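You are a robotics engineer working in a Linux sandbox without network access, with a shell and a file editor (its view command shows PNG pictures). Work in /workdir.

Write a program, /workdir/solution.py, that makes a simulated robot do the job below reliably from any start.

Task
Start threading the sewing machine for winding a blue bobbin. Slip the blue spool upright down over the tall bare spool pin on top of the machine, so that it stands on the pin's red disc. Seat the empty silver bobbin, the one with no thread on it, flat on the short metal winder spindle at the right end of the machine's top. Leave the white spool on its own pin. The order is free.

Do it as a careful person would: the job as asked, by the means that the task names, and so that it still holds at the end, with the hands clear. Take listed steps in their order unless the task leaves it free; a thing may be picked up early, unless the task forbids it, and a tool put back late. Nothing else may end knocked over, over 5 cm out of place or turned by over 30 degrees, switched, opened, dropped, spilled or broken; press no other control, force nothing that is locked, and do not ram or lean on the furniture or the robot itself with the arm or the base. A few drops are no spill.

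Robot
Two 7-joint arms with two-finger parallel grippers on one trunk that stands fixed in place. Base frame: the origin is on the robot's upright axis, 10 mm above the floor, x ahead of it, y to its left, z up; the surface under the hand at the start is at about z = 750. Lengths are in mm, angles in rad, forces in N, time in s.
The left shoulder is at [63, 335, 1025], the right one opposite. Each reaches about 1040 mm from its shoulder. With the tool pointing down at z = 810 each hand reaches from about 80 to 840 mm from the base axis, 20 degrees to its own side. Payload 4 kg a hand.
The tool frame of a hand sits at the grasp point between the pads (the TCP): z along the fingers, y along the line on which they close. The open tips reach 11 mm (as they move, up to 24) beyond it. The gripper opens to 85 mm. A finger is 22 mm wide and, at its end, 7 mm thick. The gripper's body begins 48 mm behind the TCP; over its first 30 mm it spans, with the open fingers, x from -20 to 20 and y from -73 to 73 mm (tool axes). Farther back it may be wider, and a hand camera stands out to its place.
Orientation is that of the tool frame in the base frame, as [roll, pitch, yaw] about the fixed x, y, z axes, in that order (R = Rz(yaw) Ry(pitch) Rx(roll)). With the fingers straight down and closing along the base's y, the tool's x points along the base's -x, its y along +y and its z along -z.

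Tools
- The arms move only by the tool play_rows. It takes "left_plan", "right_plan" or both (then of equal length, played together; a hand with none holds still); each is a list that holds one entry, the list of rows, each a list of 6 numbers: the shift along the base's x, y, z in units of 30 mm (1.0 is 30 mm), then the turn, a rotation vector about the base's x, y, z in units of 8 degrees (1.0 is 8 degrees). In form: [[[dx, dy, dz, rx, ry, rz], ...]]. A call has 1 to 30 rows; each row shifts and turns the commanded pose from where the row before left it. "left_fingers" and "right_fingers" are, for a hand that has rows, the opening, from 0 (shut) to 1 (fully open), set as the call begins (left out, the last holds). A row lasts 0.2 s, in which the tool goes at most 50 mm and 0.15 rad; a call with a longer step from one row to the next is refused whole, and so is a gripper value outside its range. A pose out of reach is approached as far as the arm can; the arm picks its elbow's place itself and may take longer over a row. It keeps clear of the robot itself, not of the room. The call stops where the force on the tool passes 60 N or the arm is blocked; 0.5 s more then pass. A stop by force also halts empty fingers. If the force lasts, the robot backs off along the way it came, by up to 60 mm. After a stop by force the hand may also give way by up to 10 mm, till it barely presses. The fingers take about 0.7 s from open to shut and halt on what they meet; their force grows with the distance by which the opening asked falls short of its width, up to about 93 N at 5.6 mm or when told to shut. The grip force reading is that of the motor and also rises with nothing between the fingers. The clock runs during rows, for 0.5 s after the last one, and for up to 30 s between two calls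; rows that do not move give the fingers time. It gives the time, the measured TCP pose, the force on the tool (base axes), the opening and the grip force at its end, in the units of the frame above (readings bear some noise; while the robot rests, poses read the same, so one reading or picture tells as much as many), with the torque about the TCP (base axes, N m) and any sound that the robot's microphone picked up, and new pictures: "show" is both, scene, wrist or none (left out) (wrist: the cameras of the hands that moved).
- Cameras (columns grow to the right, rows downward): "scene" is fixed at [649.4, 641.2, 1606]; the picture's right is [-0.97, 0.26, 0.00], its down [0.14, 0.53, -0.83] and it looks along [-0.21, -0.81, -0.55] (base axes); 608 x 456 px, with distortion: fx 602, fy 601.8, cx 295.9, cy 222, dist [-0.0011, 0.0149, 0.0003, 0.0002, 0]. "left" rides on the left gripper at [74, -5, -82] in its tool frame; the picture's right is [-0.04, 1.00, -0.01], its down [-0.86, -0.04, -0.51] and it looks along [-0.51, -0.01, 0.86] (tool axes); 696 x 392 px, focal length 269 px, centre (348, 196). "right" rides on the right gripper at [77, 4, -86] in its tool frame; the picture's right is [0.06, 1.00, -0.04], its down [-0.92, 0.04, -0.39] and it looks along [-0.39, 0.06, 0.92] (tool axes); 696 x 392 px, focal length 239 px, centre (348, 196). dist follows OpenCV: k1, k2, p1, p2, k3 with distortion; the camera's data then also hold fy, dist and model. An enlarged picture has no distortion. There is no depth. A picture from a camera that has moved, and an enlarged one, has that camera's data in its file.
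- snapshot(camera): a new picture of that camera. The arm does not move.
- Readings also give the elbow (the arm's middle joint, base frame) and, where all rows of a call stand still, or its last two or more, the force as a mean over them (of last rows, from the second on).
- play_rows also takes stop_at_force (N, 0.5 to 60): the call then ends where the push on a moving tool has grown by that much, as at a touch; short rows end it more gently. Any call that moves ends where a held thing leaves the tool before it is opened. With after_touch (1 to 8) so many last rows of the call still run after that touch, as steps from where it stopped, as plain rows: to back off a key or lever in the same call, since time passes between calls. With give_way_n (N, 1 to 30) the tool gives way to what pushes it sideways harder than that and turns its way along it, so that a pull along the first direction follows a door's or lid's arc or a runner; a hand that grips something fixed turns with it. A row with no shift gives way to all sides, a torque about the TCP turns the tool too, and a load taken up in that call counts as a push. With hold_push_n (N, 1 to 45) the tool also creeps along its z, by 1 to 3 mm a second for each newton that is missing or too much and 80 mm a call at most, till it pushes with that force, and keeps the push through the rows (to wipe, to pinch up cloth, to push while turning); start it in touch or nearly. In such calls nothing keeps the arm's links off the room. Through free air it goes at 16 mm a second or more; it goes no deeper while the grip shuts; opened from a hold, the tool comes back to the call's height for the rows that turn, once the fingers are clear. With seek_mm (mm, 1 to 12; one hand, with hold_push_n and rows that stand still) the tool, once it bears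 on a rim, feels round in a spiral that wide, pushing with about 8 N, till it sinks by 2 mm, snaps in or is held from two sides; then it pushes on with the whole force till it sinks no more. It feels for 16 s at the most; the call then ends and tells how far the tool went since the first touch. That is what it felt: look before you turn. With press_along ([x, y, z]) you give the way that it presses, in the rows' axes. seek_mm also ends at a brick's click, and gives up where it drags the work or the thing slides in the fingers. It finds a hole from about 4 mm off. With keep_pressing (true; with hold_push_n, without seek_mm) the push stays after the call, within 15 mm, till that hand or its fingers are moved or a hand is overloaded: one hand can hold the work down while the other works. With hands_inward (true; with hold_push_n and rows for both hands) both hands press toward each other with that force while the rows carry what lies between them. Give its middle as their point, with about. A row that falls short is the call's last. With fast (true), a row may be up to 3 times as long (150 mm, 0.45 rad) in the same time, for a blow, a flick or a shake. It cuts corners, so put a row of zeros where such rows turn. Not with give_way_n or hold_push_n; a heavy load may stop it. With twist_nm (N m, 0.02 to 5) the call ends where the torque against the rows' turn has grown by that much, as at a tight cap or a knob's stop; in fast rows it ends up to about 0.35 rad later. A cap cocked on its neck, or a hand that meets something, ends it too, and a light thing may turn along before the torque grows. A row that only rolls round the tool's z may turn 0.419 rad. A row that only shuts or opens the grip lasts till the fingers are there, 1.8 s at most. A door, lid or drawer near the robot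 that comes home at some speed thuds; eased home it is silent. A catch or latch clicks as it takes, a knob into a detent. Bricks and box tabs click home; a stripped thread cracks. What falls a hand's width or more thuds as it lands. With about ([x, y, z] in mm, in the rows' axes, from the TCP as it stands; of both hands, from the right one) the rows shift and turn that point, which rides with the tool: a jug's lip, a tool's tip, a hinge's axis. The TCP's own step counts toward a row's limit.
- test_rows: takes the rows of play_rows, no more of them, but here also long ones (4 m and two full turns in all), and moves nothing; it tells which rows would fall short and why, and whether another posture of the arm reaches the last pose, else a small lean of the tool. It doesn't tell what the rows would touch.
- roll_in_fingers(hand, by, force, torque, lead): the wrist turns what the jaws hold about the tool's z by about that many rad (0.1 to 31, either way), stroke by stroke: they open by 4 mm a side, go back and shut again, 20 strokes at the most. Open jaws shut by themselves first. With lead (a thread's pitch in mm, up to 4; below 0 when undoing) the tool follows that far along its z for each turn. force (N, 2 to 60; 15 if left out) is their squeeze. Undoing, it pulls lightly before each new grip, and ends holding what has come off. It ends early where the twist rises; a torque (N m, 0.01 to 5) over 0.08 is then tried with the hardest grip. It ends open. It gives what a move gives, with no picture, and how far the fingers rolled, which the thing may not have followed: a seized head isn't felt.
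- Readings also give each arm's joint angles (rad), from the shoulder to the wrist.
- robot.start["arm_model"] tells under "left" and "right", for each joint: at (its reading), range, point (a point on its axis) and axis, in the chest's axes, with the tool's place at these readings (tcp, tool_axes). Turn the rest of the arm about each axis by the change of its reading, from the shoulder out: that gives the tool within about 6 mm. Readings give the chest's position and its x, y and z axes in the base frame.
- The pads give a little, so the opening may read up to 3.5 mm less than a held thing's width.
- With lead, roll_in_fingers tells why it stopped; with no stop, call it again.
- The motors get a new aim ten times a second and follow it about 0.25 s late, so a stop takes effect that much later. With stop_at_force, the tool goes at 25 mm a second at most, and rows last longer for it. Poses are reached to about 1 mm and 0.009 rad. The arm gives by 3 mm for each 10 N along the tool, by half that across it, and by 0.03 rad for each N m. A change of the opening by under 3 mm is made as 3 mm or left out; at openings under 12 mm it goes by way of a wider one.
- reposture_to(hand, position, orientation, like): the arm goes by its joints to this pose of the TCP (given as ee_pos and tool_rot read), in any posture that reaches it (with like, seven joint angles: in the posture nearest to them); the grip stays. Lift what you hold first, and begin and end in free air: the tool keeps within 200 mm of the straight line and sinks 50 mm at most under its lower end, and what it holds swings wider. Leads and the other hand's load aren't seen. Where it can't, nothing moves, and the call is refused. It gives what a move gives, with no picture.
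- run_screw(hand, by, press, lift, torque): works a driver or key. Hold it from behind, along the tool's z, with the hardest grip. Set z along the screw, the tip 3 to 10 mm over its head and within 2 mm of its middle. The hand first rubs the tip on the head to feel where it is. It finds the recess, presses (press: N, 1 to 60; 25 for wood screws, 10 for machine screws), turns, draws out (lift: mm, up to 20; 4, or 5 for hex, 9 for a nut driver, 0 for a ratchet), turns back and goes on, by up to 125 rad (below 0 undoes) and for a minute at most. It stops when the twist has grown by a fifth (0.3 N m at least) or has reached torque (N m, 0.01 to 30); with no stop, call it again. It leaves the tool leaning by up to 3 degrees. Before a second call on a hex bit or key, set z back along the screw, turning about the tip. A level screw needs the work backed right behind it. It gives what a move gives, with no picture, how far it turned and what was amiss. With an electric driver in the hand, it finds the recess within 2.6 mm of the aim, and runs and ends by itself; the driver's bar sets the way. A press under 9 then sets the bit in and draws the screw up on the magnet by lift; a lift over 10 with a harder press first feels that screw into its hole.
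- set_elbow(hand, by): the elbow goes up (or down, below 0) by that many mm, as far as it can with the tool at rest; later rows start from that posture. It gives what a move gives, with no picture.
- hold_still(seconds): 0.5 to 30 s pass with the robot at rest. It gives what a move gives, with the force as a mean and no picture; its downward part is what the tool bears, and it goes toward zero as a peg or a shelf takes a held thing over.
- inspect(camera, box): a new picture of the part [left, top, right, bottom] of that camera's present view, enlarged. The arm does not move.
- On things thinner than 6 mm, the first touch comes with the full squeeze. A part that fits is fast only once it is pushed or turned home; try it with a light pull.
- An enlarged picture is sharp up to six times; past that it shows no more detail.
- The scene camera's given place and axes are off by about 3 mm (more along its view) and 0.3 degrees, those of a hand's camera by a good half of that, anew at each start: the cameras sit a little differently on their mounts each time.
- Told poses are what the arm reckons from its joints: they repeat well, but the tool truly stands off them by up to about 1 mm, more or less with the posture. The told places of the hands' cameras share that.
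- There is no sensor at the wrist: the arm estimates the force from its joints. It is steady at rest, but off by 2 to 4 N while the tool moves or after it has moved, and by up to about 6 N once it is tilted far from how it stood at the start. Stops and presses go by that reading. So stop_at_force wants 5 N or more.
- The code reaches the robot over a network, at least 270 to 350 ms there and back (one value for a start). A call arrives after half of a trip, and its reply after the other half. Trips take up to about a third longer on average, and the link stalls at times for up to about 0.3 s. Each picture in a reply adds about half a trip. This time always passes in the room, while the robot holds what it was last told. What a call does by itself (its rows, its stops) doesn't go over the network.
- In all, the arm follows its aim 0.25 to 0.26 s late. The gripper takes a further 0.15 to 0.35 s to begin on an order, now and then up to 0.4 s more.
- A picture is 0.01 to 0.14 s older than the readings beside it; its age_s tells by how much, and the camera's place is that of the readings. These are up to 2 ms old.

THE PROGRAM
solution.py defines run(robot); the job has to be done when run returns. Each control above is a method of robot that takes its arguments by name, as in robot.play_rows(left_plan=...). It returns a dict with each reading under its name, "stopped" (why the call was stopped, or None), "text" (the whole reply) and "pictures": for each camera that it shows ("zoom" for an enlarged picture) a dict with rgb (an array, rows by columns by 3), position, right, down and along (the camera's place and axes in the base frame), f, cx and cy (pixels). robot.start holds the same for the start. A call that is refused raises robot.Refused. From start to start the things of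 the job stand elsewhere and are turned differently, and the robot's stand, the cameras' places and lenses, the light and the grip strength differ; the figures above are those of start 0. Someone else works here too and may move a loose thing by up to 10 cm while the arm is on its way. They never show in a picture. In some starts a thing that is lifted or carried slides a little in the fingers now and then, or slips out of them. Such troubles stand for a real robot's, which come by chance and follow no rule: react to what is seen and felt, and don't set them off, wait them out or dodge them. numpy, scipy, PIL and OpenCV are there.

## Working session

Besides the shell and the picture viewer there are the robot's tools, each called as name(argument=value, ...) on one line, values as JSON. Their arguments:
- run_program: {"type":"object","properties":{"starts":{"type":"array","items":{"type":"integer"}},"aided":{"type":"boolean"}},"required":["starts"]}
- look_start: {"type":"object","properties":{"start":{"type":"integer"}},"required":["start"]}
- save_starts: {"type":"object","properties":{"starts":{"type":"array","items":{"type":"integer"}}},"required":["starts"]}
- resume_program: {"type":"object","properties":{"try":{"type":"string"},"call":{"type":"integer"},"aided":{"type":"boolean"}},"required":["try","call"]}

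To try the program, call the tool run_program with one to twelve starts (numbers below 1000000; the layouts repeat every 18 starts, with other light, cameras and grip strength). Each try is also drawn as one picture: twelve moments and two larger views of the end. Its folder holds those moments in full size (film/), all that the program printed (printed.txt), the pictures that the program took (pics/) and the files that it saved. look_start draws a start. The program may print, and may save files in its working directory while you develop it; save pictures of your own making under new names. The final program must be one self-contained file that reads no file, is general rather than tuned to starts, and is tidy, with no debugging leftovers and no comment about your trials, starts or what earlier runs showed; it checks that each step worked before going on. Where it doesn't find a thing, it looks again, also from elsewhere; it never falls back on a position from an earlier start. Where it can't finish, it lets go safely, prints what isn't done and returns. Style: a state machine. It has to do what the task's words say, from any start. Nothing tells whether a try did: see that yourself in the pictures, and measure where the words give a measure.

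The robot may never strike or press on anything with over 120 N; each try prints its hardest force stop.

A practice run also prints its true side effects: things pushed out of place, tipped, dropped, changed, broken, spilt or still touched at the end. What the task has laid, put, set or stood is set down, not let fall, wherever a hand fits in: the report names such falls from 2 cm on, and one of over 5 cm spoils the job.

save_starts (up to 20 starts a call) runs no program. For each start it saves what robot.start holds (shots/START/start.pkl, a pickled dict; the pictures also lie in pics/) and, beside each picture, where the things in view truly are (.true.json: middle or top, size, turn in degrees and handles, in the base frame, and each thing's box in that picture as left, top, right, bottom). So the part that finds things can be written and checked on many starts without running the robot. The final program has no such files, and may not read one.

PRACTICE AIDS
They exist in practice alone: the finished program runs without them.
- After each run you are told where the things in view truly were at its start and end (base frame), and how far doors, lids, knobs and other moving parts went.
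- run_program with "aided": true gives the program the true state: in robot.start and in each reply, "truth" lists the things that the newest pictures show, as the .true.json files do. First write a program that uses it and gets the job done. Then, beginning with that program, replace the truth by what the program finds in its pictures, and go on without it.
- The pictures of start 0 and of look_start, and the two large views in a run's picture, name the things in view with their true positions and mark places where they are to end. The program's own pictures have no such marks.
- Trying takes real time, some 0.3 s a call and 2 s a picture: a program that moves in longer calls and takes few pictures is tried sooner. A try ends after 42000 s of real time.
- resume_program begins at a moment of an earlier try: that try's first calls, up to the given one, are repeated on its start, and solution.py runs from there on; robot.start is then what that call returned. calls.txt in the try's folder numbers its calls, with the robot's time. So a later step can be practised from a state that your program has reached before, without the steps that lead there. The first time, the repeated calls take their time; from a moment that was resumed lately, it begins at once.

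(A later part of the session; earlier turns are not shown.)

```bash
cd /workdir && cat src/c_arm.py
```

```text
# ---------------------------------------------------------------- the arm

class Trouble(Exception):
    """A step did not work as meant."""


@dataclass(frozen=True)
class Pose:
    position: np.ndarray
    axes: np.ndarray

    def place(self, local):
        return self.position + np.asarray(local, float) @ self.axes.T

    def local(self, points):
        return (points - self.position) @ self.axes

    def shifted(self, shift):
        return Pose(self.position + shift, self.axes)

    def raised_to(self, height):
        return self.shifted(max(0.0, height - self.position[2]) * UP)

    def step_to(self, goal):
        """The shift and the rotation vector that lead to the goal."""
        return goal.position - self.position, Rotation.from_matrix(goal.axes @ self.axes.T).as_rotvec()

    def toward(self, goal, share):
        shift, spin = self.step_to(goal)
        return Pose(self.position + share * shift, Rotation.from_rotvec(share * spin).as_matrix() @ self.axes)


def tool_axes(azimuth, lean):
    """The fingers lean out of the vertical toward the azimuth and close level; the camera is on top."""
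    return turn(UP, azimuth) @ turn([0, 1, 0], -lean) @ np.diag([1.0, -1.0, -1.0])


def lean_of(axes):
    return float(np.degrees(np.arctan2(axes[2, 0], -axes[2, 2])))


def azimuth_of(axes):
    return float(np.degrees(np.arctan2(axes[1, 0], axes[0, 0])))


class Arm:
    """One arm with its gripper and camera."""

    def __init__(self, robot, side):
        self.robot, self.side = robot, side
        self.reading = robot.start
        self.aim = self.pose
        self.mount = np.zeros(3)
        self.lens, self.lens_pose = View(robot.start["pictures"][side]), self.pose
        model = robot.start["arm_model"][side]
        shoulder, elbow, wrist = np.array(model["point"])[[1, 3, 5]]
        self.shoulder = robot.start["chest position"] + shoulder @ np.array(robot.start["chest axes"])
        self.length = np.linalg.norm(elbow - shoulder) + np.linalg.norm(wrist - elbow)
        self.hand_length = np.linalg.norm(model["tcp"] - wrist)

    @property
    def pose(self):
        return Pose(np.array(self.reading[f"{self.side}_ee_pos"], float),
                    Rotation.from_euler("xyz", self.reading[f"{self.side}_tool_rot"]).as_matrix())

    @property
    def opening(self):
        return self.reading[f"{self.side}_opening"]

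    def spare_reach(self, pose):
        return self.length - np.linalg.norm(pose.place([0, 0, -self.hand_length]) - self.shoulder)

    @staticmethod
    def row(start, goal):
        shift, spin = start.step_to(goal)
        return np.r_[shift / 30, np.degrees(spin) / 8]

    def can_follow(self, poses):
        rows = [self.row(a, b).tolist() for a, b in zip([self.aim] + poses, poses)]
        reply = self.robot.test_rows(**{f"{self.side}_plan": [rows]})
        trace("test", reply["text"][:200])
        return "short by" not in reply["text"]

    def play(self, rows, opening=None, **options):
        if opening is not None:
            options[f"{self.side}_fingers"] = float(np.clip(opening / FULL_OPENING, 0, 1))
        plan = {f"{self.side}_plan": [np.asarray(rows, float).tolist()]}
        self.reading = self.robot.play_rows(**plan, **options)
        if self.reading["stopped"]:
            self.aim = self.pose
        else:
            total = np.sum(rows, 0)
            self.aim = Pose(self.aim.position + 30 * total[:3],
                            Rotation.from_rotvec(np.radians(8 * total[3:])).as_matrix() @ self.aim.axes)
        trace_move(self, options)
        return self.reading["stopped"]

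    def move(self, goal, step=28.0, opening=None, rest=0):
        """Go straight to a pose, easing in and out, and stand still for some rows."""
        shift, spin = self.aim.step_to(goal)
        if np.linalg.norm(shift) < 0.1 and np.linalg.norm(spin) < 0.001 and opening is None and not rest:
            return
        count = int(np.ceil(max(np.linalg.norm(shift) / step, np.linalg.norm(spin) / 0.085, 2)))
        time = np.linspace(0, 1, count + 1)
        rows = np.outer(np.r_[np.diff(3 * time ** 2 - 2 * time ** 3), np.zeros(rest)], self.row(self.aim, goal))
        for first in range(0, len(rows), 30):
            if self.play(rows[first:first + 30], opening):
                raise Trouble(self.reading["stopped"])
        if np.linalg.norm(self.pose.position - goal.position) > 4:
            self.play(np.zeros((5, 6)))
            if np.linalg.norm(self.pose.position - goal.position) > 4:
                raise Trouble("the arm fell short of its aim")

    def turn_camera_up(self, goal):
        """Swing to a pose in free air, in the posture with the elbow up and the wrist untwisted."""
        self.reading = self.robot.reposture_to(
            hand=self.side, position=goal.position.tolist(), like=[0.5, 0.3, 0.0, 1.3, 0.0, 0.9, 0.0],
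            orientation=Rotation.from_matrix(goal.axes).as_euler("xyz").tolist())
        self.aim = self.pose
        if self.reading["stopped"]:
            raise Trouble(self.reading["stopped"])
        self.move(goal, rest=2)

    def feel_down(self, height, step, force=6.0):
        """Sink to a height, or till the tool touches something. Tells whether it touched."""
        start = self.aim
        drop = start.position[2] - height
        count = int(np.ceil(drop / step))
        for first in range(0, count, 30):
            rows = [[0, 0, -drop / count / 30, 0, 0, 0]] * min(30, count - first)
            if self.play(rows, stop_at_force=force):
                if "row's line" in self.reading["stopped"]:
                    self.aim = start.shifted((self.pose.position[2] - start.position[2]) * UP)
                return True
        return False

    def seek_down(self, width):
        """Bear down lightly and feel about for the hole."""
        self.play(np.zeros((5, 6)), hold_push_n=6, seek_mm=width, press_along=[0, 0, -1])
        self.aim = self.pose

    def grip(self, opening):
        self.play(np.zeros((1, 6)), opening)
        self.play(np.zeros((1, 6)))

    def view(self, picture):
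        trace_view(picture)
        return View(picture, View(picture).axes @ self.mount)

    def look(self):
        return self.view(self.robot.snapshot(camera=self.side)["pictures"][self.side])

    def zoom(self, point, half):
        """An enlarged view of so many mm about a point; None if the camera does not cover it."""
        twin = self.lens_pose.place(self.pose.local(point))
        if not self.lens.shows(twin, margin=4):
            return None
        pixel, spread = self.lens.project(twin), half / self.lens.pixel_size(twin)
        box = np.clip([pixel - spread, pixel + spread], 0, self.lens.size).round().astype(int)
        return self.view(self.robot.inspect(camera=self.side, box=box.ravel().tolist())["pictures"]["zoom"])

    def sight(self, face, near, reach, axes=LEVEL, least=0.4):
        view = self.zoom(near, reach + 1.4 * max(face.circles))
        return view and sight_face(view, face, near, reach, axes, least)

    def sight_lying(self, part, near, reach, least):
        """A sighting of the part on its side, if it lies about in line with the tool's heading."""
        view = self.zoom(near, reach + part.height / 2 + part.radius)
        azimuths = azimuth_of(self.aim.axes) + np.arange(-10, 11, 2)
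        return view and sight_lying(view, part, near, reach, azimuths, np.linspace(0.95, 1.1, 6), least)

    def viewpoint(self, point, axes, height, back=0.0):
        """The pose at a height above a point with the camera right over it, or drawn back from there."""
        eye = axes @ self.lens_pose.local(self.lens.eye)
        forward = np.cross(UP, axes[:, 1])
        return Pose(point + height * UP - eye * [1, 1, 0] - back * forward, axes)


class Machine:
    """Where the sewing machine stands, told by its two seats."""

    def __init__(self, red, black):
        self.seats = {SPOOL: red, BOBBIN: black}
        seen = black - red
        self.azimuth = float(np.degrees(np.angle(complex(*seen[:2]) / complex(*WINDER_PLACE[:2]))))
        self.frame = Pose(red, turn(UP, self.azimuth))
        self.table = red[2] - MACHINE_HEIGHT
        self.clear_height = red[2] + 106

    def spot(self, x, y, above_table):
        return self.frame.place([x, y, above_table - MACHINE_HEIGHT])

    def axes(self, azimuth, lean):
        return tool_axes(self.azimuth + azimuth, lean)

    def room(self, pose, floor=-np.inf):
        """For each ball of the hand, its distance from those parts of the machine that top the floor."""
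        boxes = MACHINE_BOXES[MACHINE_BOXES[:, 1, 2] + self.frame.position[2] > floor]
        centres = self.frame.local(pose.place(HAND_BALLS[:, :3]))[:, None]
        gaps = np.linalg.norm(centres - np.clip(centres, boxes[:, 0], boxes[:, 1]), axis=2)
        return gaps.min(1, initial=1000.0) - HAND_BALLS[:, 3]

    def crowding(self, pose, ground):
        """A cost for how near the machine the hand comes, with its fingertips down at that height."""
        room = self.room(pose, floor=ground + 8)
        fingers, hand = room[:2].min(), room[2:].min()
        return 5 * max(0, 30 - hand) + 20 * max(0, 5 - fingers) if hand > 6 else np.inf

    def is_fixture(self, sighting):
        """Whether what was sighted is the winder, the white spool or anything else on one of the pins."""
        faces = [self.seats[BOBBIN], self.frame.place(WHITE_SPOOL_TOP)]
        faces += [seat + part.height * UP for part, seat in self.seats.items()]
        return any(level_gap(sighting.view.cast(sighting.centre, face), face) < 8 for face in faces)

    def way(self, start, goal):
        """Up, across and down: low over the table where that keeps off the machine, else above it."""
        level = max(start.position[2], goal.position[2], self.table + 125)
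        high_start, high_goal = start.raised_to(level), goal.raised_to(level)
        if min(self.room(high_start.toward(high_goal, share)).min() for share in np.linspace(0, 1, 25)) < 12:
            level = max(level, self.clear_height)
        return [start.raised_to(level), goal.raised_to(level), goal]
```

```bash
cd /workdir && head -c 29000 src/d_job.py
```

```text
# ---------------------------------------------------------------- the job

class State(Enum):
    PARK = auto()
    SURVEY = auto()
    CHOOSE = auto()
    FIND = auto()
    APPROACH = auto()
    GRASP = auto()
    FETCH = auto()
    REGRIP = auto()
    SET_DOWN = auto()
    CARRY = auto()
    ALIGN = auto()
    SEAT = auto()
    RELEASE = auto()
    VERIFY = auto()
    RECOVER = auto()
    ABANDON = auto()
    REVIEW = auto()
    WITHDRAW = auto()
    DONE = auto()


class Job:
    """The state machine. Each state is a method that gives the next state or raises Trouble."""

    MAX_SETBACKS = 12

    def __init__(self, robot):
        self.robot = robot
        self.arm, self.idle_arm = Arm(robot, "right"), Arm(robot, "left")
        self.machine = None
        self.lean, self.azimuth = {}, {}    # how the tool stands at each part's seat
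        self.seated, self.abandoned = set(), set()
        self.setbacks = {None: 0, SPOOL: 0, BOBBIN: 0}
        self.scale = {SPOOL: 1.0, BOBBIN: 1.0}
        self.part = None                    # the part in work
        self.place = None                   # where it was last loose: its upper face, or its middle if it lay
        self.grasp_pose = None              # where the hand takes it
        self.landings = []                  # poses at which the fingers touched down too early
        self.held = None                    # its upper face in the tool's axes
        self.good_grip = False              # whether it can be seated as it is held
        self.apparent_gauge = None          # that face's radius as it measured between the fingers

    def run(self):
        state = State.PARK
        while state is not State.DONE:
            trace("STATE", state.name, self.part and self.part.name)
            try:
                state = getattr(self, state.name.lower())()
            except (Trouble, self.robot.Refused) as trouble:
                print(f"{state.name.lower()}: {trouble}")
                trace("TROUBLE", trouble)
                state = self.after_trouble(state)
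        for part in (SPOOL, BOBBIN):
            print(f"The {part.name} is seated." if part in self.seated else f"NOT DONE: the {part.name} is not seated.")

    def after_trouble(self, state):
        if state is State.WITHDRAW:
            return State.DONE
        if state in (State.ABANDON, State.REVIEW):
            return State.WITHDRAW
        self.setbacks[self.part] += 1
        if self.part is None:
            return State.SURVEY if self.setbacks[None] < 3 else State.WITHDRAW
        return State.RECOVER if self.setbacks[self.part] <= self.MAX_SETBACKS else State.ABANDON

    # ------------------------------------------------------------ helpers

    @property
    def seat_place(self):
        return self.machine.seats[self.part]

    @property
    def width(self):
        return 2 * self.part.radius * self.scale[self.part]

    @property
    def height(self):
        return self.part.height * self.scale[self.part]

    def holding(self):
        return self.held is not None and -4.5 < self.arm.opening - self.width < 3

    def route(self, goal, then=()):
        """A way to the goal that the arm can follow, also on through some further poses; or None."""
        machine, start = self.machine, self.arm.aim
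        hub = Pose(machine.spot(-280, -170, 170), machine.axes(85, lean_of(goal.axes)))
        for way in (machine.way(start, goal), machine.way(start, hub) + machine.way(hub, goal)):
            if self.arm.can_follow(way + list(then)):
                return way
        return None

    def follow(self, way, opening=None):
        if way is None:
            raise Trouble("the arm cannot get there")
        for pose in way[:-1]:
            self.arm.move(pose)
        self.arm.move(way[-1], step=20, opening=opening, rest=2 if opening is None else 5)

    def travel(self, goal, opening=None):
        self.follow(self.route(goal), opening)

    def upright_at(self, foot, azimuth):
        """The pose at which the held part stands upright with its foot at a point."""
        axes = turn(UP, azimuth) @ self.held.axes.T
        return Pose(foot + self.height * UP - axes @ self.held.position, axes)

    # ------------------------------------------------------------ the machine

    def park(self):
        """Take the left hand out to its own side."""
        pose = self.idle_arm.pose
        aside = self.idle_arm.shoulder + [250, 90, 0]
        self.idle_arm.move(Pose(np.r_[aside[:2], min(pose.position[2], aside[2] + 200)], pose.axes))
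        return State.SURVEY

    def survey(self):
        """Look about for the machine's two seats, and measure them closely."""
        top = ROUGH_TABLE_HEIGHT + MACHINE_HEIGHT
        for x, y, azimuth in ((540, -50, 30), (520, 70, 35), (560, -170, 15), (440, -80, 30), (620, -40, 30)):
            outlook = Pose(np.array([x, y, top + 180]), tool_axes(azimuth, 47))
            self.arm.turn_camera_up(outlook)
            for red, black in spot_discs(self.arm.look(), top)[:2]:
                if self.measure_seats(Machine(red, black)):
                    return State.CHOOSE
        raise Trouble("the spool pin and the winder were not found")

    def choose_stances(self, machine):
        """For each seat, the best lean and heading of the tool that leave the arm some reach to spare."""
        for part, seat in machine.seats.items():
            over = np.r_[seat[:2], machine.clear_height]
            stances = [(lean, azimuth) for lean in part.leans for azimuth in part.azimuths]
            spare = [self.arm.spare_reach(Pose(over, machine.axes(azimuth, lean))) for lean, azimuth in stances]
            self.lean[part], self.azimuth[part] = stances[int(np.argmax(np.minimum(spare, 10)))]
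            trace("stance", self.lean[part], self.azimuth[part], np.round(spare))

    def measure_seats(self, rough):
        """Sight both discs with the hand turned several ways; that also tells how the camera is mounted."""
        self.choose_stances(rough)
        red, black = rough.seats[SPOOL], rough.seats[BOBBIN]
        middle, view = (red + black) / 2, self.arm.viewpoint
        tours = ([view(middle, rough.axes(-5, 42), 130, back=110), view(middle, rough.axes(azimuth, 42), 125, back=130)]
                 for azimuth in (85, 75, 65, 55))
        tour = next(filter(self.arm.can_follow, tours), None)
        if tour is None:
            return False
        discs, seats = {SPOOL: RED_DISC, BOBBIN: BLACK_DISC}, dict(rough.seats)
        sightings = {SPOOL: [], BOBBIN: []}

        def sight_from(pose, parts):
            self.arm.move(pose, rest=3)
            for part in parts:
                seen = self.arm.sight(discs[part], seats[part], 22 if len(sightings[part]) < 2 else 6, least=0.55)
                if not seen:
                    return False
                sightings[part].append(seen)
                seats[part] = triangulate(sightings[part])[0] if len(sightings[part]) > 1 else seen.centre
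            return True

        if not all(sight_from(pose, (SPOOL, BOBBIN)) for pose in tour):
            return False
        machine = Machine(seats[SPOOL], seats[BOBBIN])
        self.choose_stances(machine)
        for part in (SPOOL, BOBBIN):
            if not sight_from(view(seats[part], machine.axes(self.azimuth[part], self.lean[part]), 90), (part,)):
                return False
        fit = least_squares(lambda p: np.r_[ray_misses(sightings[SPOOL], p[:3], p[6:]),
                                            ray_misses(sightings[BOBBIN], p[3:6], p[6:]), 0.12 * p[6:]],
                            np.r_[seats[SPOOL], seats[BOBBIN], 0, 0, 0])
        trace("seats", fit.x, np.abs(fit.fun[:-3]).max())
        if np.abs(fit.fun[:-3]).max() > 1.5 or abs(fit.x[2] - fit.x[5]) > 10:
            return False
        self.machine = Machine(fit.x[:3], fit.x[3:6])
        self.arm.mount = self.arm.mount + fit.x[6:]
        return True

    # ------------------------------------------------------------ searching

    def choose(self):
        waiting = [part for part in (SPOOL, BOBBIN) if part not in self.seated | self.abandoned]
        if not waiting:
            return State.REVIEW
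        self.part, self.landings = waiting[0], []
        self.place = self.machine.spot(-280, -120, 0)
        return State.FIND

    def outlooks(self):
        """Poses to search from, each with the places that are looked at closely from there."""
        spot, axes = self.machine.spot, self.machine.axes

        def over_table(x, y, azimuth, xs, ys):
            return self.arm.viewpoint(spot(x, y, 0), axes(azimuth, 29), 340), [spot(a, b, 0) for a in xs for b in ys]

        near, across = (-410, -300, -190), (20, -90, -200, -310)
        yield over_table(-300, -190, 90, near, across)
        yield over_table(-330, -130, 40, near + (-80,), across + (-420,))
        yield (self.arm.viewpoint(spot(-45, -30, MACHINE_HEIGHT), axes(50, 38), 125, back=30),
               [spot(-25, y, MACHINE_HEIGHT) for y in (-50, 60, 170)])
        yield over_table(-200, -340, 70, (-430, -320, -210, -100, 10), (-190, -300, -410, -520))
        yield over_table(-300, 80, 80, (-430, -320, -210, -130), (20, 130, 240, 350))

    def find(self):
        """Search for the part, first where it was last seen."""
        for pose, places in self.outlooks():
            way = self.route(pose)
            if way is None:
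                continue
            self.follow(way, FULL_OPENING)
            searched = []
            for place in sorted(places, key=lambda place: level_gap(place, self.place)):
                view = self.arm.zoom(place + self.height / 2 * UP, 80)
                if view and self.spot_standing(view, place):
                    return State.APPROACH
                searched.append((view, place))
            if any(view and self.spot_lying(view, place) for view, place in searched):
                return State.FETCH
        self.setbacks[self.part] += 4
        raise Trouble(f"the {self.part.name} was not found within reach")

    def recognise(self, seen):
        return seen and is_blue_spool(seen) == (self.part is SPOOL) and not self.machine.is_fixture(seen)

    def spot_standing(self, view, place):
        """Whether the part stands about this place; the machine's own round fittings are passed over."""
        near, face = place + self.height * UP, self.part.top
        patches = [(near, 58)]
        if place[2] > self.machine.table + MACHINE_HEIGHT / 2:
            patches += [(middle, 10) for middle in grid(near, 40, 20).reshape(-1, 3)]
        for middle, reach in patches:
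            seen = sight_face(view, face, middle, reach, least=0.35)
            if seen and not self.machine.is_fixture(seen):
                seen = self.arm.sight(face, seen.centre, 5, least=0.52)
                if self.recognise(seen):
                    self.place = seen.centre
                    return True
        return False

    def spot_lying(self, view, place):
        """Whether the part lies on its side about this place; a likely fit is checked from close by."""
        part = self.part
        seen = sight_lying(view, part, place + part.radius * UP, 58, range(0, 180, 6), (1,), least=0.47)
        ways = seen and self.ways_over_lying(seen)
        if not ways:
            return False
        sightings = []
        for way in ways:
            self.follow(way)
            sightings.append(self.arm.sight_lying(part, seen.centre, 14, least=0.55))
            if not sightings[-1]:
                return False
        centre, miss = triangulate(sightings)
        trace("middle", centre, miss, centre[2] - self.machine.table)
        if miss > 1.5 or abs(sightings[-1].radius_at(centre) / part.radius - 1) > 0.1:
            return False
        self.place = centre
        self.grasp_pose = self.lying_grip(centre, azimuth_of(sightings[-1].axes), lean_of(self.arm.aim.axes))
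        return True

    # ------------------------------------------------------------ picking up

    def grasp_at(self, azimuth):
        foot = self.place - self.height * UP
        return Pose(foot + self.part.below * UP - self.part.ahead * heading(azimuth),
                    tool_axes(azimuth, self.lean[self.part]))

    def headings(self, edge=None):
        """Headings for the grasp, best first: clear of the machine, of an edge, and of failed landings."""
        usual = self.machine.azimuth + (100 if self.place[2] < self.seat_place[2] else self.azimuth[self.part])
        ranked = []
        for azimuth in usual + np.arange(-110, 81, 10):
            pose = self.grasp_at(azimuth)
            cost = abs(azimuth - usual) + self.machine.crowding(pose, self.place[2] - self.height)
            cost += sum(300 for old in self.landings if abs(old.axes[:, 1] @ pose.axes[:, 1]) > 0.9)
            if edge is not None:
                span = np.abs(unit(edge) @ turn(UP, azimuth)) @ [12, self.width / 2 + 12, 0]
                cost += 15 * max(0, span - np.linalg.norm(edge))
            ranked.append((cost, azimuth))
        trace("headings", np.array(sorted(ranked)[:6]).round().tolist())
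        return [azimuth for cost, azimuth in sorted(ranked) if np.isfinite(cost)]

    def approach(self):
        """Fix the part's place from a slanting and a straight view, and hover over it."""
        arm, part = self.arm, self.part
        slants = (arm.viewpoint(self.place, tool_axes(azimuth, self.lean[part]), 135 - self.height, back=100)
                  for azimuth in self.headings())
        ways = (self.route(pose) for pose in slants if self.machine.room(pose).min() > 12)
        self.follow(next(filter(None, ways), None))
        slanting = arm.sight(part.top, self.place, 22)
        if not slanting:
            raise Trouble(f"the {part.name} is no longer where it was seen")
        self.place = slanting.centre
        around = arm.zoom(self.place, 65) if part is BOBBIN else None
        for azimuth in self.headings(around and straight_edge(around, self.place - self.height / 2 * UP)):
            pose = self.grasp_at(azimuth)
            way = self.route(pose.raised_to(self.place[2] + 50), then=[pose.shifted(-12 * UP)])
            if way:
                break
        else:
            raise Trouble(f"the {part.name} cannot be reached")
        self.follow(way, self.width + (9 if part is BOBBIN else 14))
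        straight = arm.sight(part.top, self.place, 14)
        top, miss = triangulate([slanting, straight]) if straight else (None, np.inf)
        trace("top", top, miss, straight and slanting.radius_at(top) / part.top.gauge, self.machine.table)
        if miss > 1.5 or abs(slanting.radius_at(top) / part.top.gauge - 1) > 0.1:
            raise Trouble(f"the {part.name} is no longer where it was seen")
        self.place = top
        self.scale[part] = float(np.clip(slanting.radius_at(top) / part.top.gauge, 0.94, 1.06))
        self.grasp_pose = self.grasp_at(azimuth)
        arm.move(self.grasp_pose.raised_to(top[2] + 36), step=10)
        return State.GRASP

    def check_standing(self):
        seen = self.arm.sight(self.part.top, self.place, 8)
        if not seen or level_gap(seen.centre, self.place) > 3:
            raise Trouble(f"the {self.part.name} is not between the fingers")
        return seen

    def touch_down(self, leeway):
        """Feel for the ground with the fingertips and stop just over it. Gives how early they touched."""
        arm, level = self.arm, self.grasp_pose.position[2]
        touched = arm.feel_down(level + 14, step=2.5) or arm.feel_down(level - 10, step=0.8)
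        reached = arm.pose.position[2]
        trace("touch", touched, reached - level)
        confirmed = reached < level + 8 and any(abs(old.position[2] - reached) < 1.2 for old in self.landings)
        if not touched or (reached > level + leeway and not confirmed):
            self.landings.append(arm.pose)
            raise Trouble("the fingers did not touch down at the expected height")
        arm.move(arm.aim.shifted(1.2 * UP))
        return reached - level

    def part_axes(self, bore):
        """The axes of a part between the jaws whose bore points this way."""
        left = unit(self.arm.pose.axes[:, 1] * [-1, -1, 0])
        forward = unit(np.cross(left, bore))
        return np.column_stack([forward, left, np.cross(forward, left)])

    def close_on(self, top, bore):
        self.arm.grip(self.width - 7)
        pose = self.arm.pose
        self.held = Pose(pose.local(top) * [1, 0, 1], pose.axes.T @ self.part_axes(bore))
        self.good_grip = bore is UP
        if not self.holding():
            raise Trouble(f"the fingers did not close on the {self.part.name}")

    def grasp(self):
        arm, level = self.arm, self.grasp_pose.position[2]
        self.check_standing()
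        if self.part is BOBBIN:
            self.touch_down(leeway=3)
        elif arm.feel_down(level, step=4, force=8) and arm.pose.position[2] > level + 6:
            self.landings.append(arm.pose)
            raise Trouble("the fingers met something on their way down")
        seen = self.check_standing()
        self.apparent_gauge = seen.radius
        self.close_on(seen.centre, UP)
        return State.CARRY

    # ------------------------------------------------------------ standing a fallen part up

    def lying_grip(self, centre, azimuth, lean):
        """The pose with the pads across the middle of the lying part and the fingertips on the ground."""
        axes = tool_axes(azimuth, lean)
        rise = np.abs(axes[2]) @ FINGERTIP - self.width / 2
        return Pose(centre - np.clip(0.27 * lean, -8, 8) * heading(azimuth) + rise * UP, axes)

    def ways_over_lying(self, seen):
        """For the roomiest grip within reach: a way to beside the lying part, and one on to right over it."""
        machine = self.machine
        usual = machine.azimuth + 90
        offset = (azimuth_of(seen.axes) - usual) % 180
        ranked = []
        for swing in (offset, offset - 180):
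            for lean in (0, 12, 25, 40, 55, -12, -25):
                grip = self.lying_grip(seen.centre, usual + swing, lean)
                crowding = max(machine.crowding(grip.shifted(rise * UP), seen.centre[2] - self.part.radius)
                               for rise in (0, 70))
                ranked.append((crowding + abs(swing) + abs(lean), grip))
        for cost, grip in sorted(ranked, key=lambda entry: entry[0]):
            over = grip.shifted(70 * UP)
            beside = max((over.shifted(shift * over.axes[:, 1]) for shift in (-55, 55)),
                         key=lambda pose: machine.room(pose).min())
            way = np.isfinite(cost) and self.route(beside, then=[over, grip.shifted(-12 * UP)])
            if way:
                return way, [over]
        return None

    def check_lying(self):
        seen = self.arm.sight_lying(self.part, self.place, 6, least=0.4)
        if not seen or level_gap(seen.centre, self.place) > 4.5:
            raise Trouble(f"the {self.part.name} is not between the fingers")

    def clear_spot(self):
        """A place on the open table that the other part does not take up."""
        other = BOBBIN if self.part is SPOOL else SPOOL
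        spot, spare = self.machine.spot(-290, -130, 0), self.machine.spot(-330, -225, 0)
        if other in self.seated:
            return spot
        self.travel(self.arm.viewpoint(spot, self.machine.axes(90, 29), 200), FULL_OPENING)
        return spare if self.arm.sight(other.top, spot + other.height * UP, 48, least=0.5) else spot

    def draw_toward(self, spot):
        """Pinch what stands out of the lying part, and draw it away from the ledge that a finger is on."""
        self.arm.grip(self.width - 6)
        shift = 35 * unit((spot - self.place) * [1, 1, 0])
        self.arm.play([np.r_[shift / 30 / 14, 0, 0, 0]] * 14, stop_at_force=15)
        self.place = self.place + shift
        self.let_go()

    def fetch(self):
        """Take the fallen part as it lies, and lay it down where the hand has room to swing."""
        arm = self.arm
        self.setbacks[self.part] += 1
        if self.setbacks[self.part] > self.MAX_SETBACKS:
            return State.ABANDON
        spot = self.clear_spot() + self.width / 2 * UP
        self.travel(self.grasp_pose.shifted((self.width + 10) * UP), self.width + 11)
        self.check_lying()
        if self.touch_down(leeway=self.width - 3) > 6:
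            self.draw_toward(spot)
            return State.FIND
        bore = heading(azimuth_of(arm.pose.axes))
        self.close_on(self.place + self.height / 2 * bore, bore)
        pose = self.lying_grip(spot, self.machine.azimuth + 115, lean_of(arm.aim.axes))
        self.place, self.grasp_pose = spot, pose
        self.travel(pose.shifted(20 * UP))
        if not arm.feel_down(pose.position[2] - 15, step=1):
            raise Trouble("the table was not felt")
        self.place = arm.pose.place(self.held.place([0, 0, -self.height / 2]))
        arm.grip(self.width + 8)
        self.held = None
        return State.REGRIP

    def regrip(self):
        """Take the lying part from the side of its upper face, so that a quarter turn stands it up."""
        arm, part = self.arm, self.part
        azimuth = azimuth_of(arm.aim.axes)

        def swing_to(lean):
            self.grasp_pose = self.lying_grip(self.place, azimuth, lean)
            hover = self.grasp_pose.shifted(12 * UP)
            way = [arm.aim.raised_to(hover.position[2]), hover]
            self.follow(way if arm.can_follow(way) else None)

        bore = heading(azimuth)
        swing_to(-35)
        if not self.recognise(arm.sight(part.top, self.place + self.height / 2 * bore, 9, self.part_axes(bore))):
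            bore = -bore
            swing_to(55)
            self.check_lying()
        self.touch_down(leeway=7)
        self.close_on(self.place + self.height / 2 * bore, bore)
        self.place = self.place + (self.height - self.width / 2) * UP
        return State.SET_DOWN

    def set_down(self):
        """Stand the part on the table, as nearly upright as the hand can lean, to take it with a fresh grip."""
        azimuth = azimuth_of(self.grasp_pose.axes)
        pose = self.upright_at(self.place - self.height * UP, azimuth)
        pose = Pose(pose.position, tool_axes(azimuth, np.clip(lean_of(pose.axes), -36, 58)))
        self.travel(pose.raised_to(self.grasp_pose.position[2]).shifted(25 * UP))
        self.arm.feel_down(pose.position[2] - 12, step=1)
        self.let_go()
        return State.FIND

    # ------------------------------------------------------------ putting on

    def carry(self):
        """Lift the part and bring it over the machine's white top, where it shows clearly."""
        aim = self.arm.aim
        self.arm.move(aim.raised_to(min(aim.position[2] + 65, self.machine.clear_height)), step=10)
        foot = self.machine.frame.place(BARE_TOP) + max(42, self.part.pin_height + 9) * UP
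        goal = self.upright_at(foot, self.machine.azimuth + self.azimuth[self.part])
        self.travel(goal.raised_to(self.machine.clear_height))
        self.arm.move(goal, step=12, rest=2)
        return State.ALIGN

    def check_held(self):
        if not self.holding():
            raise Trouble(f"the {self.part.name} has left the fingers")

    def measure_held(self):
        """See how the part sits in the fingers now. Tells whether it could be made out."""
        part, pose = self.part, self.arm.pose
        near, axes = pose.place(self.held.position), pose.axes @ self.held.axes
        view = self.arm.zoom(near, part.radius + 13)
        tries = (sight_face(view, part.top, near, 11, turn(axes[:, 1], pitch) @ axes, least=0.5)
                 for pitch in (0, 14, -14, 22, -22, 30, -30, 38, -38))
        seen = view and next(filter(None, tries), None)
        if not seen:
            return False
        top = seen.centre_for(self.apparent_gauge)
        pitches = np.arange(-45, 45.1, 0.5)
        evidence = pitch_evidence(view, part, top, axes, self.scale[part], pitches) - 0.2 * np.abs(pitches)
        pitch = pitches[evidence.argmax()]
        trace("held", "slide", (top - near) @ axes, "pitch", pitch, evidence.max())
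        self.held = Pose(pose.local(top), pose.axes.T @ turn(axes[:, 1], pitch) @ axes)
        return True

    @property
    def foot_offset(self):
        """The lower end of the held part's bore, from its seat."""
        return self.arm.pose.place(self.held.place([0, 0, -self.height])) - self.seat_place

    def align(self):
        """Stand the part upright and bring its bore just over the pin, in steps that take out the arm's lag."""
        arm, part = self.arm, self.part
        self.check_held()
        self.good_grip = self.measure_held()
        home = self.upright_at(self.seat_place, self.machine.azimuth + self.azimuth[part])
        over = home.shifted((part.pin_height + 14) * UP).raised_to(self.seat_place[2] + 65)
        if not (self.good_grip and 22 < lean_of(home.axes) < 60 and arm.can_follow([over, home])):
            self.good_grip = False
            raise Trouble(f"the {part.name} sits badly in the fingers")
        arm.move(over, step=8, rest=2)
        for gap in (10, 6.5, 3.5):
            arm.move(arm.aim.shifted((part.pin_height + gap) * UP - self.foot_offset), step=5, rest=1)
            trace("foot", self.foot_offset)
        return State.SEAT

    def check_not_slid(self):
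        self.check_held()
        top = self.arm.pose.place(self.held.position)
        seen = self.arm.sight(self.part.seated_top, top, 6)
        trace("slid", seen and seen.centre - top)
        if not seen or level_gap(seen.centre, top) > 1:
            raise Trouble(f"the {self.part.name} has shifted in the fingers")

    def seat(self):
        """Slide the part down its pin; where it bears on the pin's end, feel for the bore."""
        arm, part = self.arm, self.part
        self.check_not_slid()
        home = arm.aim.position[2] - self.foot_offset[2]
        for gap, step in ((part.pin_height - 6, 0.6), (6, 3.0), (-6, 0.8)):
            if arm.feel_down(home + gap, step):
                break
        trace("gap", self.foot_offset)
        self.check_held()
        if self.foot_offset[2] > 4:
            arm.seek_down(4)
            trace("gap after seek", self.foot_offset)
            self.check_held()
        top = self.seat_place + self.height * UP
        seen = self.foot_offset[2] < 7 and arm.sight(part.seated_top, top, 5, least=0.3)
        trace("before release", seen and seen.centre_for(self.apparent_gauge) - top)
        if not seen or level_gap(seen.centre, top) > 3.5:
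            raise Trouble(f"the {part.name} did not go onto its pin")
        return State.RELEASE

    def let_go(self):
        self.arm.grip(self.width + 6)
        self.held = None
        self.arm.move(self.arm.aim.shifted(50 * UP), step=7)

    def release(self):
        self.let_go()
        return State.VERIFY

    def sits_home(self, part):
        """Whether the part's upper face is on its pin's line and its own height above the seat."""
        top = self.machine.seats[part] + part.height * self.scale[part] * UP
        axes = self.machine.axes(self.azimuth[part], self.lean[part])
        sightings = []
        for back in (0, 110, 70):
            self.travel(self.arm.viewpoint(self.machine.seats[part], axes, 98, back), 60)
            sightings += filter(None, [self.arm.sight(part.seated_top, top, 3)])
            if len(sightings) > 1:
                centre, miss = triangulate([sightings[0], sightings[-1]])
                trace("verify", centre - top, miss)
                if miss < 1 and level_gap(centre, top) < 2.5 and abs(centre[2] - top[2]) < 3:
                    return True
        return False

    def verify(self):
        if not self.sits_home(self.part):
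            raise Trouble(f"the {self.part.name} is not seen on its seat")
        self.seated.add(self.part)
        return State.CHOOSE

    # ------------------------------------------------------------ setbacks and the end

    def recover(self):
        """Go on with the part in hand, or set it down for a fresh grip, or search for it."""
        self.arm.play(np.zeros((3, 6)))
        self.arm.aim = self.arm.pose
        if self.holding():
            retry, self.good_grip = self.good_grip, False
            return State.CARRY if retry else State.SET_DOWN
        if self.held is None:
            return State.FIND
        self.held, self.place, self.landings = None, self.arm.pose.position, []
        self.arm.grip(self.width + 8)
        return State.VERIFY if level_gap(self.place, self.seat_place) < 20 else State.FIND

    def abandon(self):
        self.abandoned.add(self.part)
        if self.holding():
            self.set_down()
        return State.CHOOSE

    def review(self):
        """See once more that what was seated earlier has stayed so."""
        strays = {part for part in self.seated - {self.part} if not self.sits_home(part)}
        self.seated 
```

```bash
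cd /workdir && tail -c +29001 src/d_job.py; cat dev/trace.py dev/e7.py dev/lib.py sub.py pic.py
```

```text
-= strays
        return State.CHOOSE if strays else State.WITHDRAW

    def withdraw(self):
        """Take the hand clear of everything."""
        if self.machine:
            self.travel(Pose(self.machine.spot(-260, -170, MACHINE_HEIGHT + 110), self.machine.axes(60, 40)))
        return State.DONE


def run(robot):
    Job(robot).run()


np.set_printoptions(precision=2, suppress=True, linewidth=250)
_LOG = []
def trace(*a):
    if not _LOG: _LOG.append(open("log.txt", "w"))
    print(*[round(float(x), 2) if isinstance(x, (float, np.floating)) else x for x in a], file=_LOG[0], flush=True)
_N = [0]
def trace_view(picture):
    _N[0] += 1; trace("  pic", _N[0])
def trace_move(arm, options):
    r, s = arm.reading, arm.side
    things = [(t["name"][-6:], t["centre"], t["tilt"]) for t in r.get("truth", []) if t["name"] in ("thread spool", "empty bobbin")]
    extra = [l for l in r["text"].split("\n") if not l.startswith(("left_", "right_", "chest", "clock", "right joints", "truth"))]
    trace("  t", r["clock"], s[0], arm.pose.position, "err", arm.pose.position - arm.aim.position, "F", r[s + "_force"], "open", arm.opening, r[s + "_finger_force"], "q", np.array(r[s + "_joint angles"]), options or "", things or "", extra or "")

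DROPS = {SPOOL: 5, BOBBIN: 5}
class DevJob(Job):
    rng = None
    def carry(self):
        m, arm = self.machine, self.arm
        if self.rng is None: self.rng = np.random.default_rng(int(abs(m.table) * 1000))
        if DROPS[self.part] <= 0: return super().carry()
        DROPS[self.part] -= 1; self.setbacks[self.part] = 0
        arm.move(arm.aim.shifted(65 * UP))
        h = self.rng.uniform(110, 400)
        self.travel(Pose(m.spot(self.rng.uniform(-330, -220), self.rng.uniform(-220, -80), h), m.axes(self.rng.uniform(70, 110), 39)))
        p = arm.pose.position
        arm.grip(40); self.robot.hold_still(seconds=2)
        name = "empty bobbin" if self.part is BOBBIN else "thread spool"
        T = [t for t in self.robot.snapshot(camera="right")["truth"] + self.robot.snapshot(camera="left")["truth"] if t["name"] == name and t["centre"][2] < 1000]
        _N[0] += 2
        raise Trouble(f"DEV {name[-6:]} {round(h)} {T and (np.round(m.frame.local(np.array(T[0]['centre'])) + [0, 0, 292]), T[0]['tilt'])}")
def run(robot): DevJob(robot).run()
import sys,glob,pickle,time,json
from PIL import Image
LOG=[]
def trace(*a): LOG.append(a)
exec(open('/workdir/src/a_head.py').read()+open('/workdir/src/b_vision.py').read()+open('/workdir/src/c_arm.py').read())
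np.set_printoptions(precision=2,suppress=True,linewidth=200)
def L(d,n): return [pickle.load(open(f,'rb')) for f in sorted(glob.glob(f'{d}/x*_{n}.pkl'))]
def tr(rep,n): return [np.array(t.get('centre',t.get('top'))) for t in rep['truth'] if t['name']==n][0]
def pics(d): return sorted((f for f in glob.glob(d+'/pics/*.png') if not f.split('/')[-1].startswith('000_')),key=lambda f:int(f.split('/')[-1].split('_')[0]))
def loadpic(f):
    j=json.load(open(f[:-4]+'.json')); j=j.get('camera',j) if isinstance(j.get('camera'),dict) else j
    j['rgb']=np.array(Image.open(f).convert('RGB')); return j
def PV(d,n): return View(loadpic(pics(d)[n-1]))
def sub(f,a,b):
    f='/workdir/src/'+f; s=open(f).read(); assert s.count(a)==1,(f,a,s.count(a)); open(f,'w').write(s.replace(a,b))
import sys,glob,subprocess
# pic.py run_folder cols width n1 n2 ...  (n = "pic N" counter of the log)
fs=sorted((f for f in glob.glob(sys.argv[1]+'/pics/*.png') if not f.split('/')[-1].startswith('000_')),key=lambda f:int(f.split('/')[-1].split('_')[0]))
subprocess.run(['python3','mont.py','/tmp/m.png',sys.argv[2],sys.argv[3]]+[fs[int(n)-1] for n in sys.argv[4:]])
```

```bash
cd /workdir && ls runs | tail -8; for s in 9 12; do echo == $s; cat runs/014_start$s/printed.txt; grep -nE "^(STATE|TROUBLE|middle|touch)|^lying 0\.(4[6-9]|[5-9])" runs/014_start$s/log.txt | cut -c1-170 | tail -150; done
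```

```text
010_start4
011_start2
012_start12
012_start3
012_start9
013_start12
014_start12
014_start9
== 9
carry: DEV  spool 163 (array([-129., -171.,   10.]), 90)
set_down: stopped in row 4 (right hand): the held thing left the tool; the commanded pose is now the measured one
carry: DEV  spool 176 (array([-159., -183.,   10.]), 90)
carry: DEV  spool 182 (array([-139., -184.,   10.]), 90)
fetch: stopped in row 1 (right hand): the held thing left the tool; the commanded pose is now the measured one
carry: stopped in row 3 (right hand): the held thing left the tool; the commanded pose is now the measured one
regrip: the blue spool is not between the fingers
carry: DEV  spool 236 (array([-148., -237.,   22.]), 90)
carry: DEV bobbin 121 (array([-209., -149.,    4.]), 0)
carry: DEV bobbin 155 (array([-277., -103.,    7.]), 90)
find: the empty bobbin was not found within reach
find: the empty bobbin was not found within reach
find: the empty bobbin was not found within reach
The blue spool is seated.
NOT DONE: the empty bobbin is not seated.
149:STATE RECOVER blue spool
153:STATE FIND blue spool
177:lying 0.88 [358.69  12.77 769.69] 114 1 [39.37 48.06 76.88]
182:lying 0.89 [358.69  12.09 769.69] 116.0 0.95 [32.02 43.25 73.67]
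185:lying 0.94 [358.69  12.05 769.69] 116.0 0.95 [32.06 43.6  75.75]
186:middle [358.67  12.1  769.75] 0.01 13.06
187:STATE FETCH blue spool
197:lying 0.83 [358.67  12.86 769.75] 116.0 0.95 [29.17 40.36 69.14]
200:touch True -2.02
211:STATE REGRIP blue spool
219:lying 0.78 [389.77 -56.36 769.55] 112.94 0.95 [29.81 36.02 58.41]
221:touch True -1.53
225:STATE SET_DOWN blue spool
235:STATE FIND blue spool
246:STATE APPROACH blue spool
261:STATE GRASP blue spool
269:STATE CARRY blue spool
277:TROUBLE DEV  spool 176 (array([-159., -183.,   10.]), 90)
278:STATE RECOVER blue spool
282:STATE FIND blue spool
310:lying 0.72 [ 517.29 -109.99  769.69] 0 1 [35.61 46.39 75.41]
315:lying 0.85 [ 514.89 -111.59  769.69] 180.0 0.95 [27.5  34.51 57.69]
318:lying 0.85 [ 514.89 -111.59  769.69] 178.0 0.95 [34.26 46.47 77.46]
319:middle [ 514.89 -111.59  769.69] 0.0 13.0
320:STATE FETCH blue spool
330:lying 0.84 [ 514.89 -111.59  769.69] 178.0 0.95 [29.74 40.   67.04]
333:touch True -2.0
344:STATE REGRIP blue spool
353:touch True -1.76
357:STATE SET_DOWN blue spool
366:STATE FIND blue spool
377:STATE APPROACH blue spool
392:STATE GRASP blue spool
400:STATE CARRY blue spool
408:TROUBLE DEV  spool 182 (array([-139., -184.,   10.]), 90)
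409:STATE RECOVER blue spool
413:STATE FIND blue spool
441:lying 0.7 [ 538.26 -110.    769.69] 168 1 [28.17 37.   61.04]
446:lying 0.85 [ 534.56 -111.85  769.69] 168.0 0.95 [24.05 30.02 49.66]
449:lying 0.79 [ 534.68 -110.89  769.69] 166.0 0.95 [30.28 41.47 69.38]
450:middle [ 536.77 -111.42  767.46] 0.03 10.76
451:STATE FETCH blue spool
461:lying 0.82 [ 537.83 -112.47  767.46] 166.0 0.95 [31.66 40.68 66.41]
464:touch True 0.36
472:TROUBLE stopped in row 1 (right hand): the held thing left the tool; the commanded pose is now the measured one
473:STATE RECOVER blue spool
477:STATE FIND blue spool
499:lying 0.81 [344.05 -55.36 769.69] 24 1 [31.88 40.38 66.57]
504:lying 0.9 [348.11 -52.66 769.69] 22.0 0.95 [51.95 60.84 95.  ]
507:lying 0.82 [348.35 -53.22 769.69] 22.0 0.95 [33.34 42.12 70.47]
508:middle [347.53 -53.54 767.85] 0.01 11.16
509:STATE FETCH blue spool
519:lying 0.82 [346.75 -54.31 767.85] 22.0 0.95 [24.47 29.41 48.59]
522:touch True -0.04
533:STATE REGRIP blue spool
542:touch True 0.21
546:STATE SET_DOWN blue spool
555:STATE FIND blue spool
566:STATE APPROACH blue spool
581:STATE GRASP blue spool
589:STATE CARRY blue spool
594:TROUBLE stopped in row 3 (right hand): the held thing left the tool; the commanded pose is now the measured one
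595:STATE RECOVER blue spool
599:STATE FIND blue spool
697:lying 0.49 [ 633.14  117.95 1061.69] 174 1 [140.61 124.07 114.92]
765:lying 0.86 [361.95 177.27 769.69] 90 1 [37.09 47.27 75.47]
770:lying 0.93 [361.22 178.   769.69] 90.0 0.95 [32.64 42.69 70.6 ]
773:lying 0.82 [361.22 179.47 769.69] 88.0 0.95 [30.18 39.76 66.12]
774:middle [361.19 178.68 769.57] 0.65 12.88
775:STATE FETCH blue spool
785:lying 0.76 [361.19 177.09 769.57] 88.0 0.95 [28.18 35.12 57.95]
788:touch True -1.31
799:STATE REGRIP blue spool
810:lying 0.78 [389.96 -57.13 769.37] 116.94 0.95 [26.66 32.59 53.09]
811:TROUBLE the blue spool is not between the fingers
812:STATE RECOVER blue spool
814:STATE FIND blue spool
836:lying 0.89 [390.23 -55.39 769.69] 114 1 [31.96 40.67 66.97]
841:lying 0.9 [388.2  -54.72 769.69] 114.0 0.95 [33.12 44.66 73.72]
844:lying 0.94 [388.8  -54.68 769.69] 114.0 0.95 [28.77 39.23 66.4 ]
845:middle [389.07 -55.38 767.99] 0.08 11.3
846:STATE FETCH blue spool
856:lying 0.87 [389.07 -55.38 767.99] 116.0 0.95 [28.95 38.9  65.94]
859:touch True 0.17
870:STATE REGRIP blue spool
878:lying 0.78 [388.22 -55.35 768.19] 116.94 0.95 [29.78 35.73 57.39]
880:touch True 0.07
884:STATE SET_DOWN blue spool
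893:STATE FIND blue spool
904:STATE APPROACH blue spool
919:STATE GRASP blue spool
927:STATE CARRY blue spool
935:TROUBLE DEV  spool 236 (array([-148., -237.,   22.]), 90)
936:STATE RECOVER blue spool
940:STATE FIND blue spool
963:lying 0.73 [ 534.26 -165.    769.69] 162 1 [44.81 57.34 92.  ]
968:lying 0.76 [ 532.76 -162.76  769.69] 164.0 1.01 [33.72 42.96 71.38]
971:lying 0.83 [ 531.38 -166.44  769.69] 164.0 1.04 [45.31 56.79 91.04]
972:middle [ 526.45 -164.38  780.67] 0.08 23.98
973:STATE FETCH blue spool
983:lying 0.78 [ 523.35 -164.38  780.67] 162.0 0.95 [26.81 35.96 61.54]
986:touch True 0.48
997:STATE REGRIP blue spool
1006:touch True 0.84
1010:STATE SET_DOWN blue spool
1019:STATE FIND blue spool
1030:STATE APPROACH blue spool
1045:STATE GRASP blue spool
1053:STATE CARRY blue spool
1060:STATE ALIGN blue spool
1072:STATE SEAT blue spool
1083:STATE RELEASE blue spool
1087:STATE VERIFY blue spool
1100:STATE CHOOSE blue spool
1101:STATE FIND empty bobbin
1119:STATE APPROACH empty bobbin
1136:STATE GRASP empty bobbin
1141:touch True -2.77
1147:STATE CARRY empty bobbin
1155:TROUBLE DEV bobbin 121 (array([-209., -149.,    4.]), 0)
1156:STATE RECOVER empty bobbin
1160:STATE FIND empty bobbin
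1171:STATE APPROACH empty bobbin
1188:STATE GRASP empty bobbin
1193:touch True -1.65
1199:STATE CARRY empty bobbin
1207:TROUBLE DEV bobbin 155 (array([-277., -103.,    7.]), 90)
1208:STATE RECOVER empty bobbin
1212:STATE FIND empty bobbin
1231:lying 0.54 [402.4  -24.49 766.89] 156 1 [78.19 69.24 58.44]
1274:lying 0.65 [404.13 -25.84 766.89] 150 1 [85.58 74.78 64.62]
1396:TROUBLE the empty bobbin was not found within reach
1397:STATE RECOVER empty bobbin
1399:STATE FIND empty bobbin
1416:lying 0.61 [402.58 -24.26 766.89] 156 1 [82.63 72.37 62.12]
1461:lying 0.63 [404.44 -25.19 766.89] 150 1 [75.33 66.7  57.27]
1502:lying 0.48 [ 647.45   30.02 1058.89] 96 1 [211.66 191.04 175.31]
1509:lying 0.48 [ 647.7    29.28 1058.89] 88.0 0.95 [237.9  214.94 197.72]
1590:TROUBLE the empty bobbin was not found within reach
1591:STATE RECOVER empty bobbin
1593:STATE FIND empty bobbin
1614:lying 0.63 [401.7  -26.07 766.89] 156 1 [77.72 66.62 56.88]
1657:lying 0.66 [404.41 -25.5  766.89] 150 1 [79.09 68.52 58.58]
1699:lying 0.49 [ 647.12   30.35 1058.89] 96 1 [230.67 208.11 190.91]
1706:lying 0.49 [ 647.62   29.11 1058.89] 88.0 0.95 [223.89 202.09 185.61]
1787:TROUBLE the empty bobbin was not found within reach
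1788:STATE ABANDON empty bobbin
1789:STATE CHOOSE empty bobbin
1790:STATE REVIEW empty bobbin
1803:STATE WITHDRAW empty bobbin
== 12
carry: DEV  spool 241 (array([ -98., -121.,   15.]), 90)
find: the blue spool was not found within reach
find: the blue spool was not found within reach
find: the blue spool was not found within reach
carry: DEV bobbin 234 (array([-298., -127.,    8.]), 0)
carry: DEV bobbin 334 (array([-323.,  -29.,   12.]), 90)
find: the empty bobbin was not found within reach
find: the empty bobbin was not found within reach
find: the empty bobbin was not found within reach
NOT DONE: the blue spool is not seated.
NOT DONE: the empty bobbin is not seated.
1:STATE PARK None
3:STATE SURVEY None
28:STATE CHOOSE None
29:STATE FIND blue spool
39:STATE APPROACH blue spool
54:STATE GRASP blue spool
62:STATE CARRY blue spool
70:TROUBLE DEV  spool 241 (array([ -98., -121.,   15.]), 90)
71:STATE RECOVER blue spool
75:STATE FIND blue spool
152:lying 0.77 [612.06 -67.91 778.71] 162 1 [32.31 38.46 65.98]
178:lying 0.54 [ 656.83  104.51 1070.71] 0 1 [179.04 165.46 152.45]
262:TROUBLE the blue spool was not found within reach
263:STATE RECOVER blue spool
265:STATE FIND blue spool
342:lying 0.77 [612.07 -67.89 778.71] 162 1 [35.07 41.34 70.6 ]
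370:lying 0.55 [ 656.83  105.15 1070.71] 0 1 [174.22 161.39 149.81]
452:TROUBLE the blue spool was not found within reach
453:STATE RECOVER blue spool
455:STATE FIND blue spool
529:lying 0.76 [612.09 -67.87 778.71] 162 1 [35.   41.59 70.5 ]
555:lying 0.53 [ 657.45  105.15 1070.71] 0 1 [167.2  154.58 143.48]
603:lying 0.55 [ 703.93 -452.29  778.71] 0 1 [117.03  44.49  34.  ]
639:TROUBLE the blue spool was not found within reach
640:STATE ABANDON blue spool
641:STATE CHOOSE blue spool
642:STATE FIND empty bobbin
658:STATE APPROACH empty bobbin
675:STATE GRASP empty bobbin
680:touch True 0.78
686:STATE CARRY empty bobbin
694:TROUBLE DEV bobbin 234 (array([-298., -127.,    8.]), 0)
695:STATE RECOVER empty bobbin
699:STATE FIND empty bobbin
710:STATE APPROACH empty bobbin
727:STATE GRASP empty bobbin
732:touch True 1.88
738:STATE CARRY empty bobbin
746:TROUBLE DEV bobbin 334 (array([-323.,  -29.,   12.]), 90)
747:STATE RECOVER empty bobbin
751:STATE FIND empty bobbin
805:lying 0.55 [382.37  14.84 775.91] 150 1 [89.22 79.22 66.77]
810:lying 0.46 [388.41  19.37 775.91] 146.0 0.95 [109.21  97.28  85.75]
812:lying 0.65 [386.12  18.14 775.91] 144 1 [89.52 80.44 70.57]
852:lying 0.47 [ 639.4   170.85 1067.91] 6 1 [140.84 128.75 114.25]
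937:lying 0.74 [387.72  18.13 775.91] 144 1 [97.25 89.18 77.81]
958:TROUBLE the empty bobbin was not found within reach
959:STATE RECOVER empty bobbin
961:STATE FIND empty bobbin
1015:lying 0.59 [383.45  16.87 775.91] 150 1 [95.77 84.34 73.01]
1020:lying 0.46 [388.61  19.3  775.91] 146.0 0.95 [118.5  108.11  94.28]
1022:lying 0.68 [385.97  18.12 775.91] 144 1 [86.53 78.48 68.44]
1062:lying 0.47 [ 675.99   19.   1067.91] 96 1 [249.92 229.28 200.17]
1063:lying 0.46 [ 639.29  171.31 1067.91] 6 1 [131.75 119.4  105.55]
1129:lying 0.72 [387.4   18.11 775.91] 144 1 [93.5  83.75 74.5 ]
1150:TROUBLE the empty bobbin was not found within reach
1151:STATE RECOVER empty bobbin
1153:STATE FIND empty bobbin
1207:lying 0.59 [382.73  15.09 775.91] 150 1 [92.1  82.   70.31]
1212:lying 0.46 [388.79  19.34 775.91] 144.0 0.95 [106.72  97.61  85.98]
1214:lying 0.66 [385.61  19.03 775.91] 150 1 [93.75 85.35 74.56]
1254:lying 0.48 [ 676.3    19.02 1067.91] 96 1 [238.75 218.93 191.71]
1263:lying 0.47 [ 663.67   14.32 1067.91] 92.0 1.01 [172.88 159.78 145.28]
1264:lying 0.5 [ 639.67  170.91 1067.91] 6 1 [130.17 118.72 104.44]
1349:lying 0.74 [387.38  17.6  775.91] 144 1 [98.06 90.53 78.89]
1370:TROUBLE the empty bobbin was not found within reach
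1371:STATE ABANDON empty bobbin
1372:STATE CHOOSE empty bobbin
1373:STATE REVIEW empty bobbin
1374:STATE WITHDRAW empty bobbin
```

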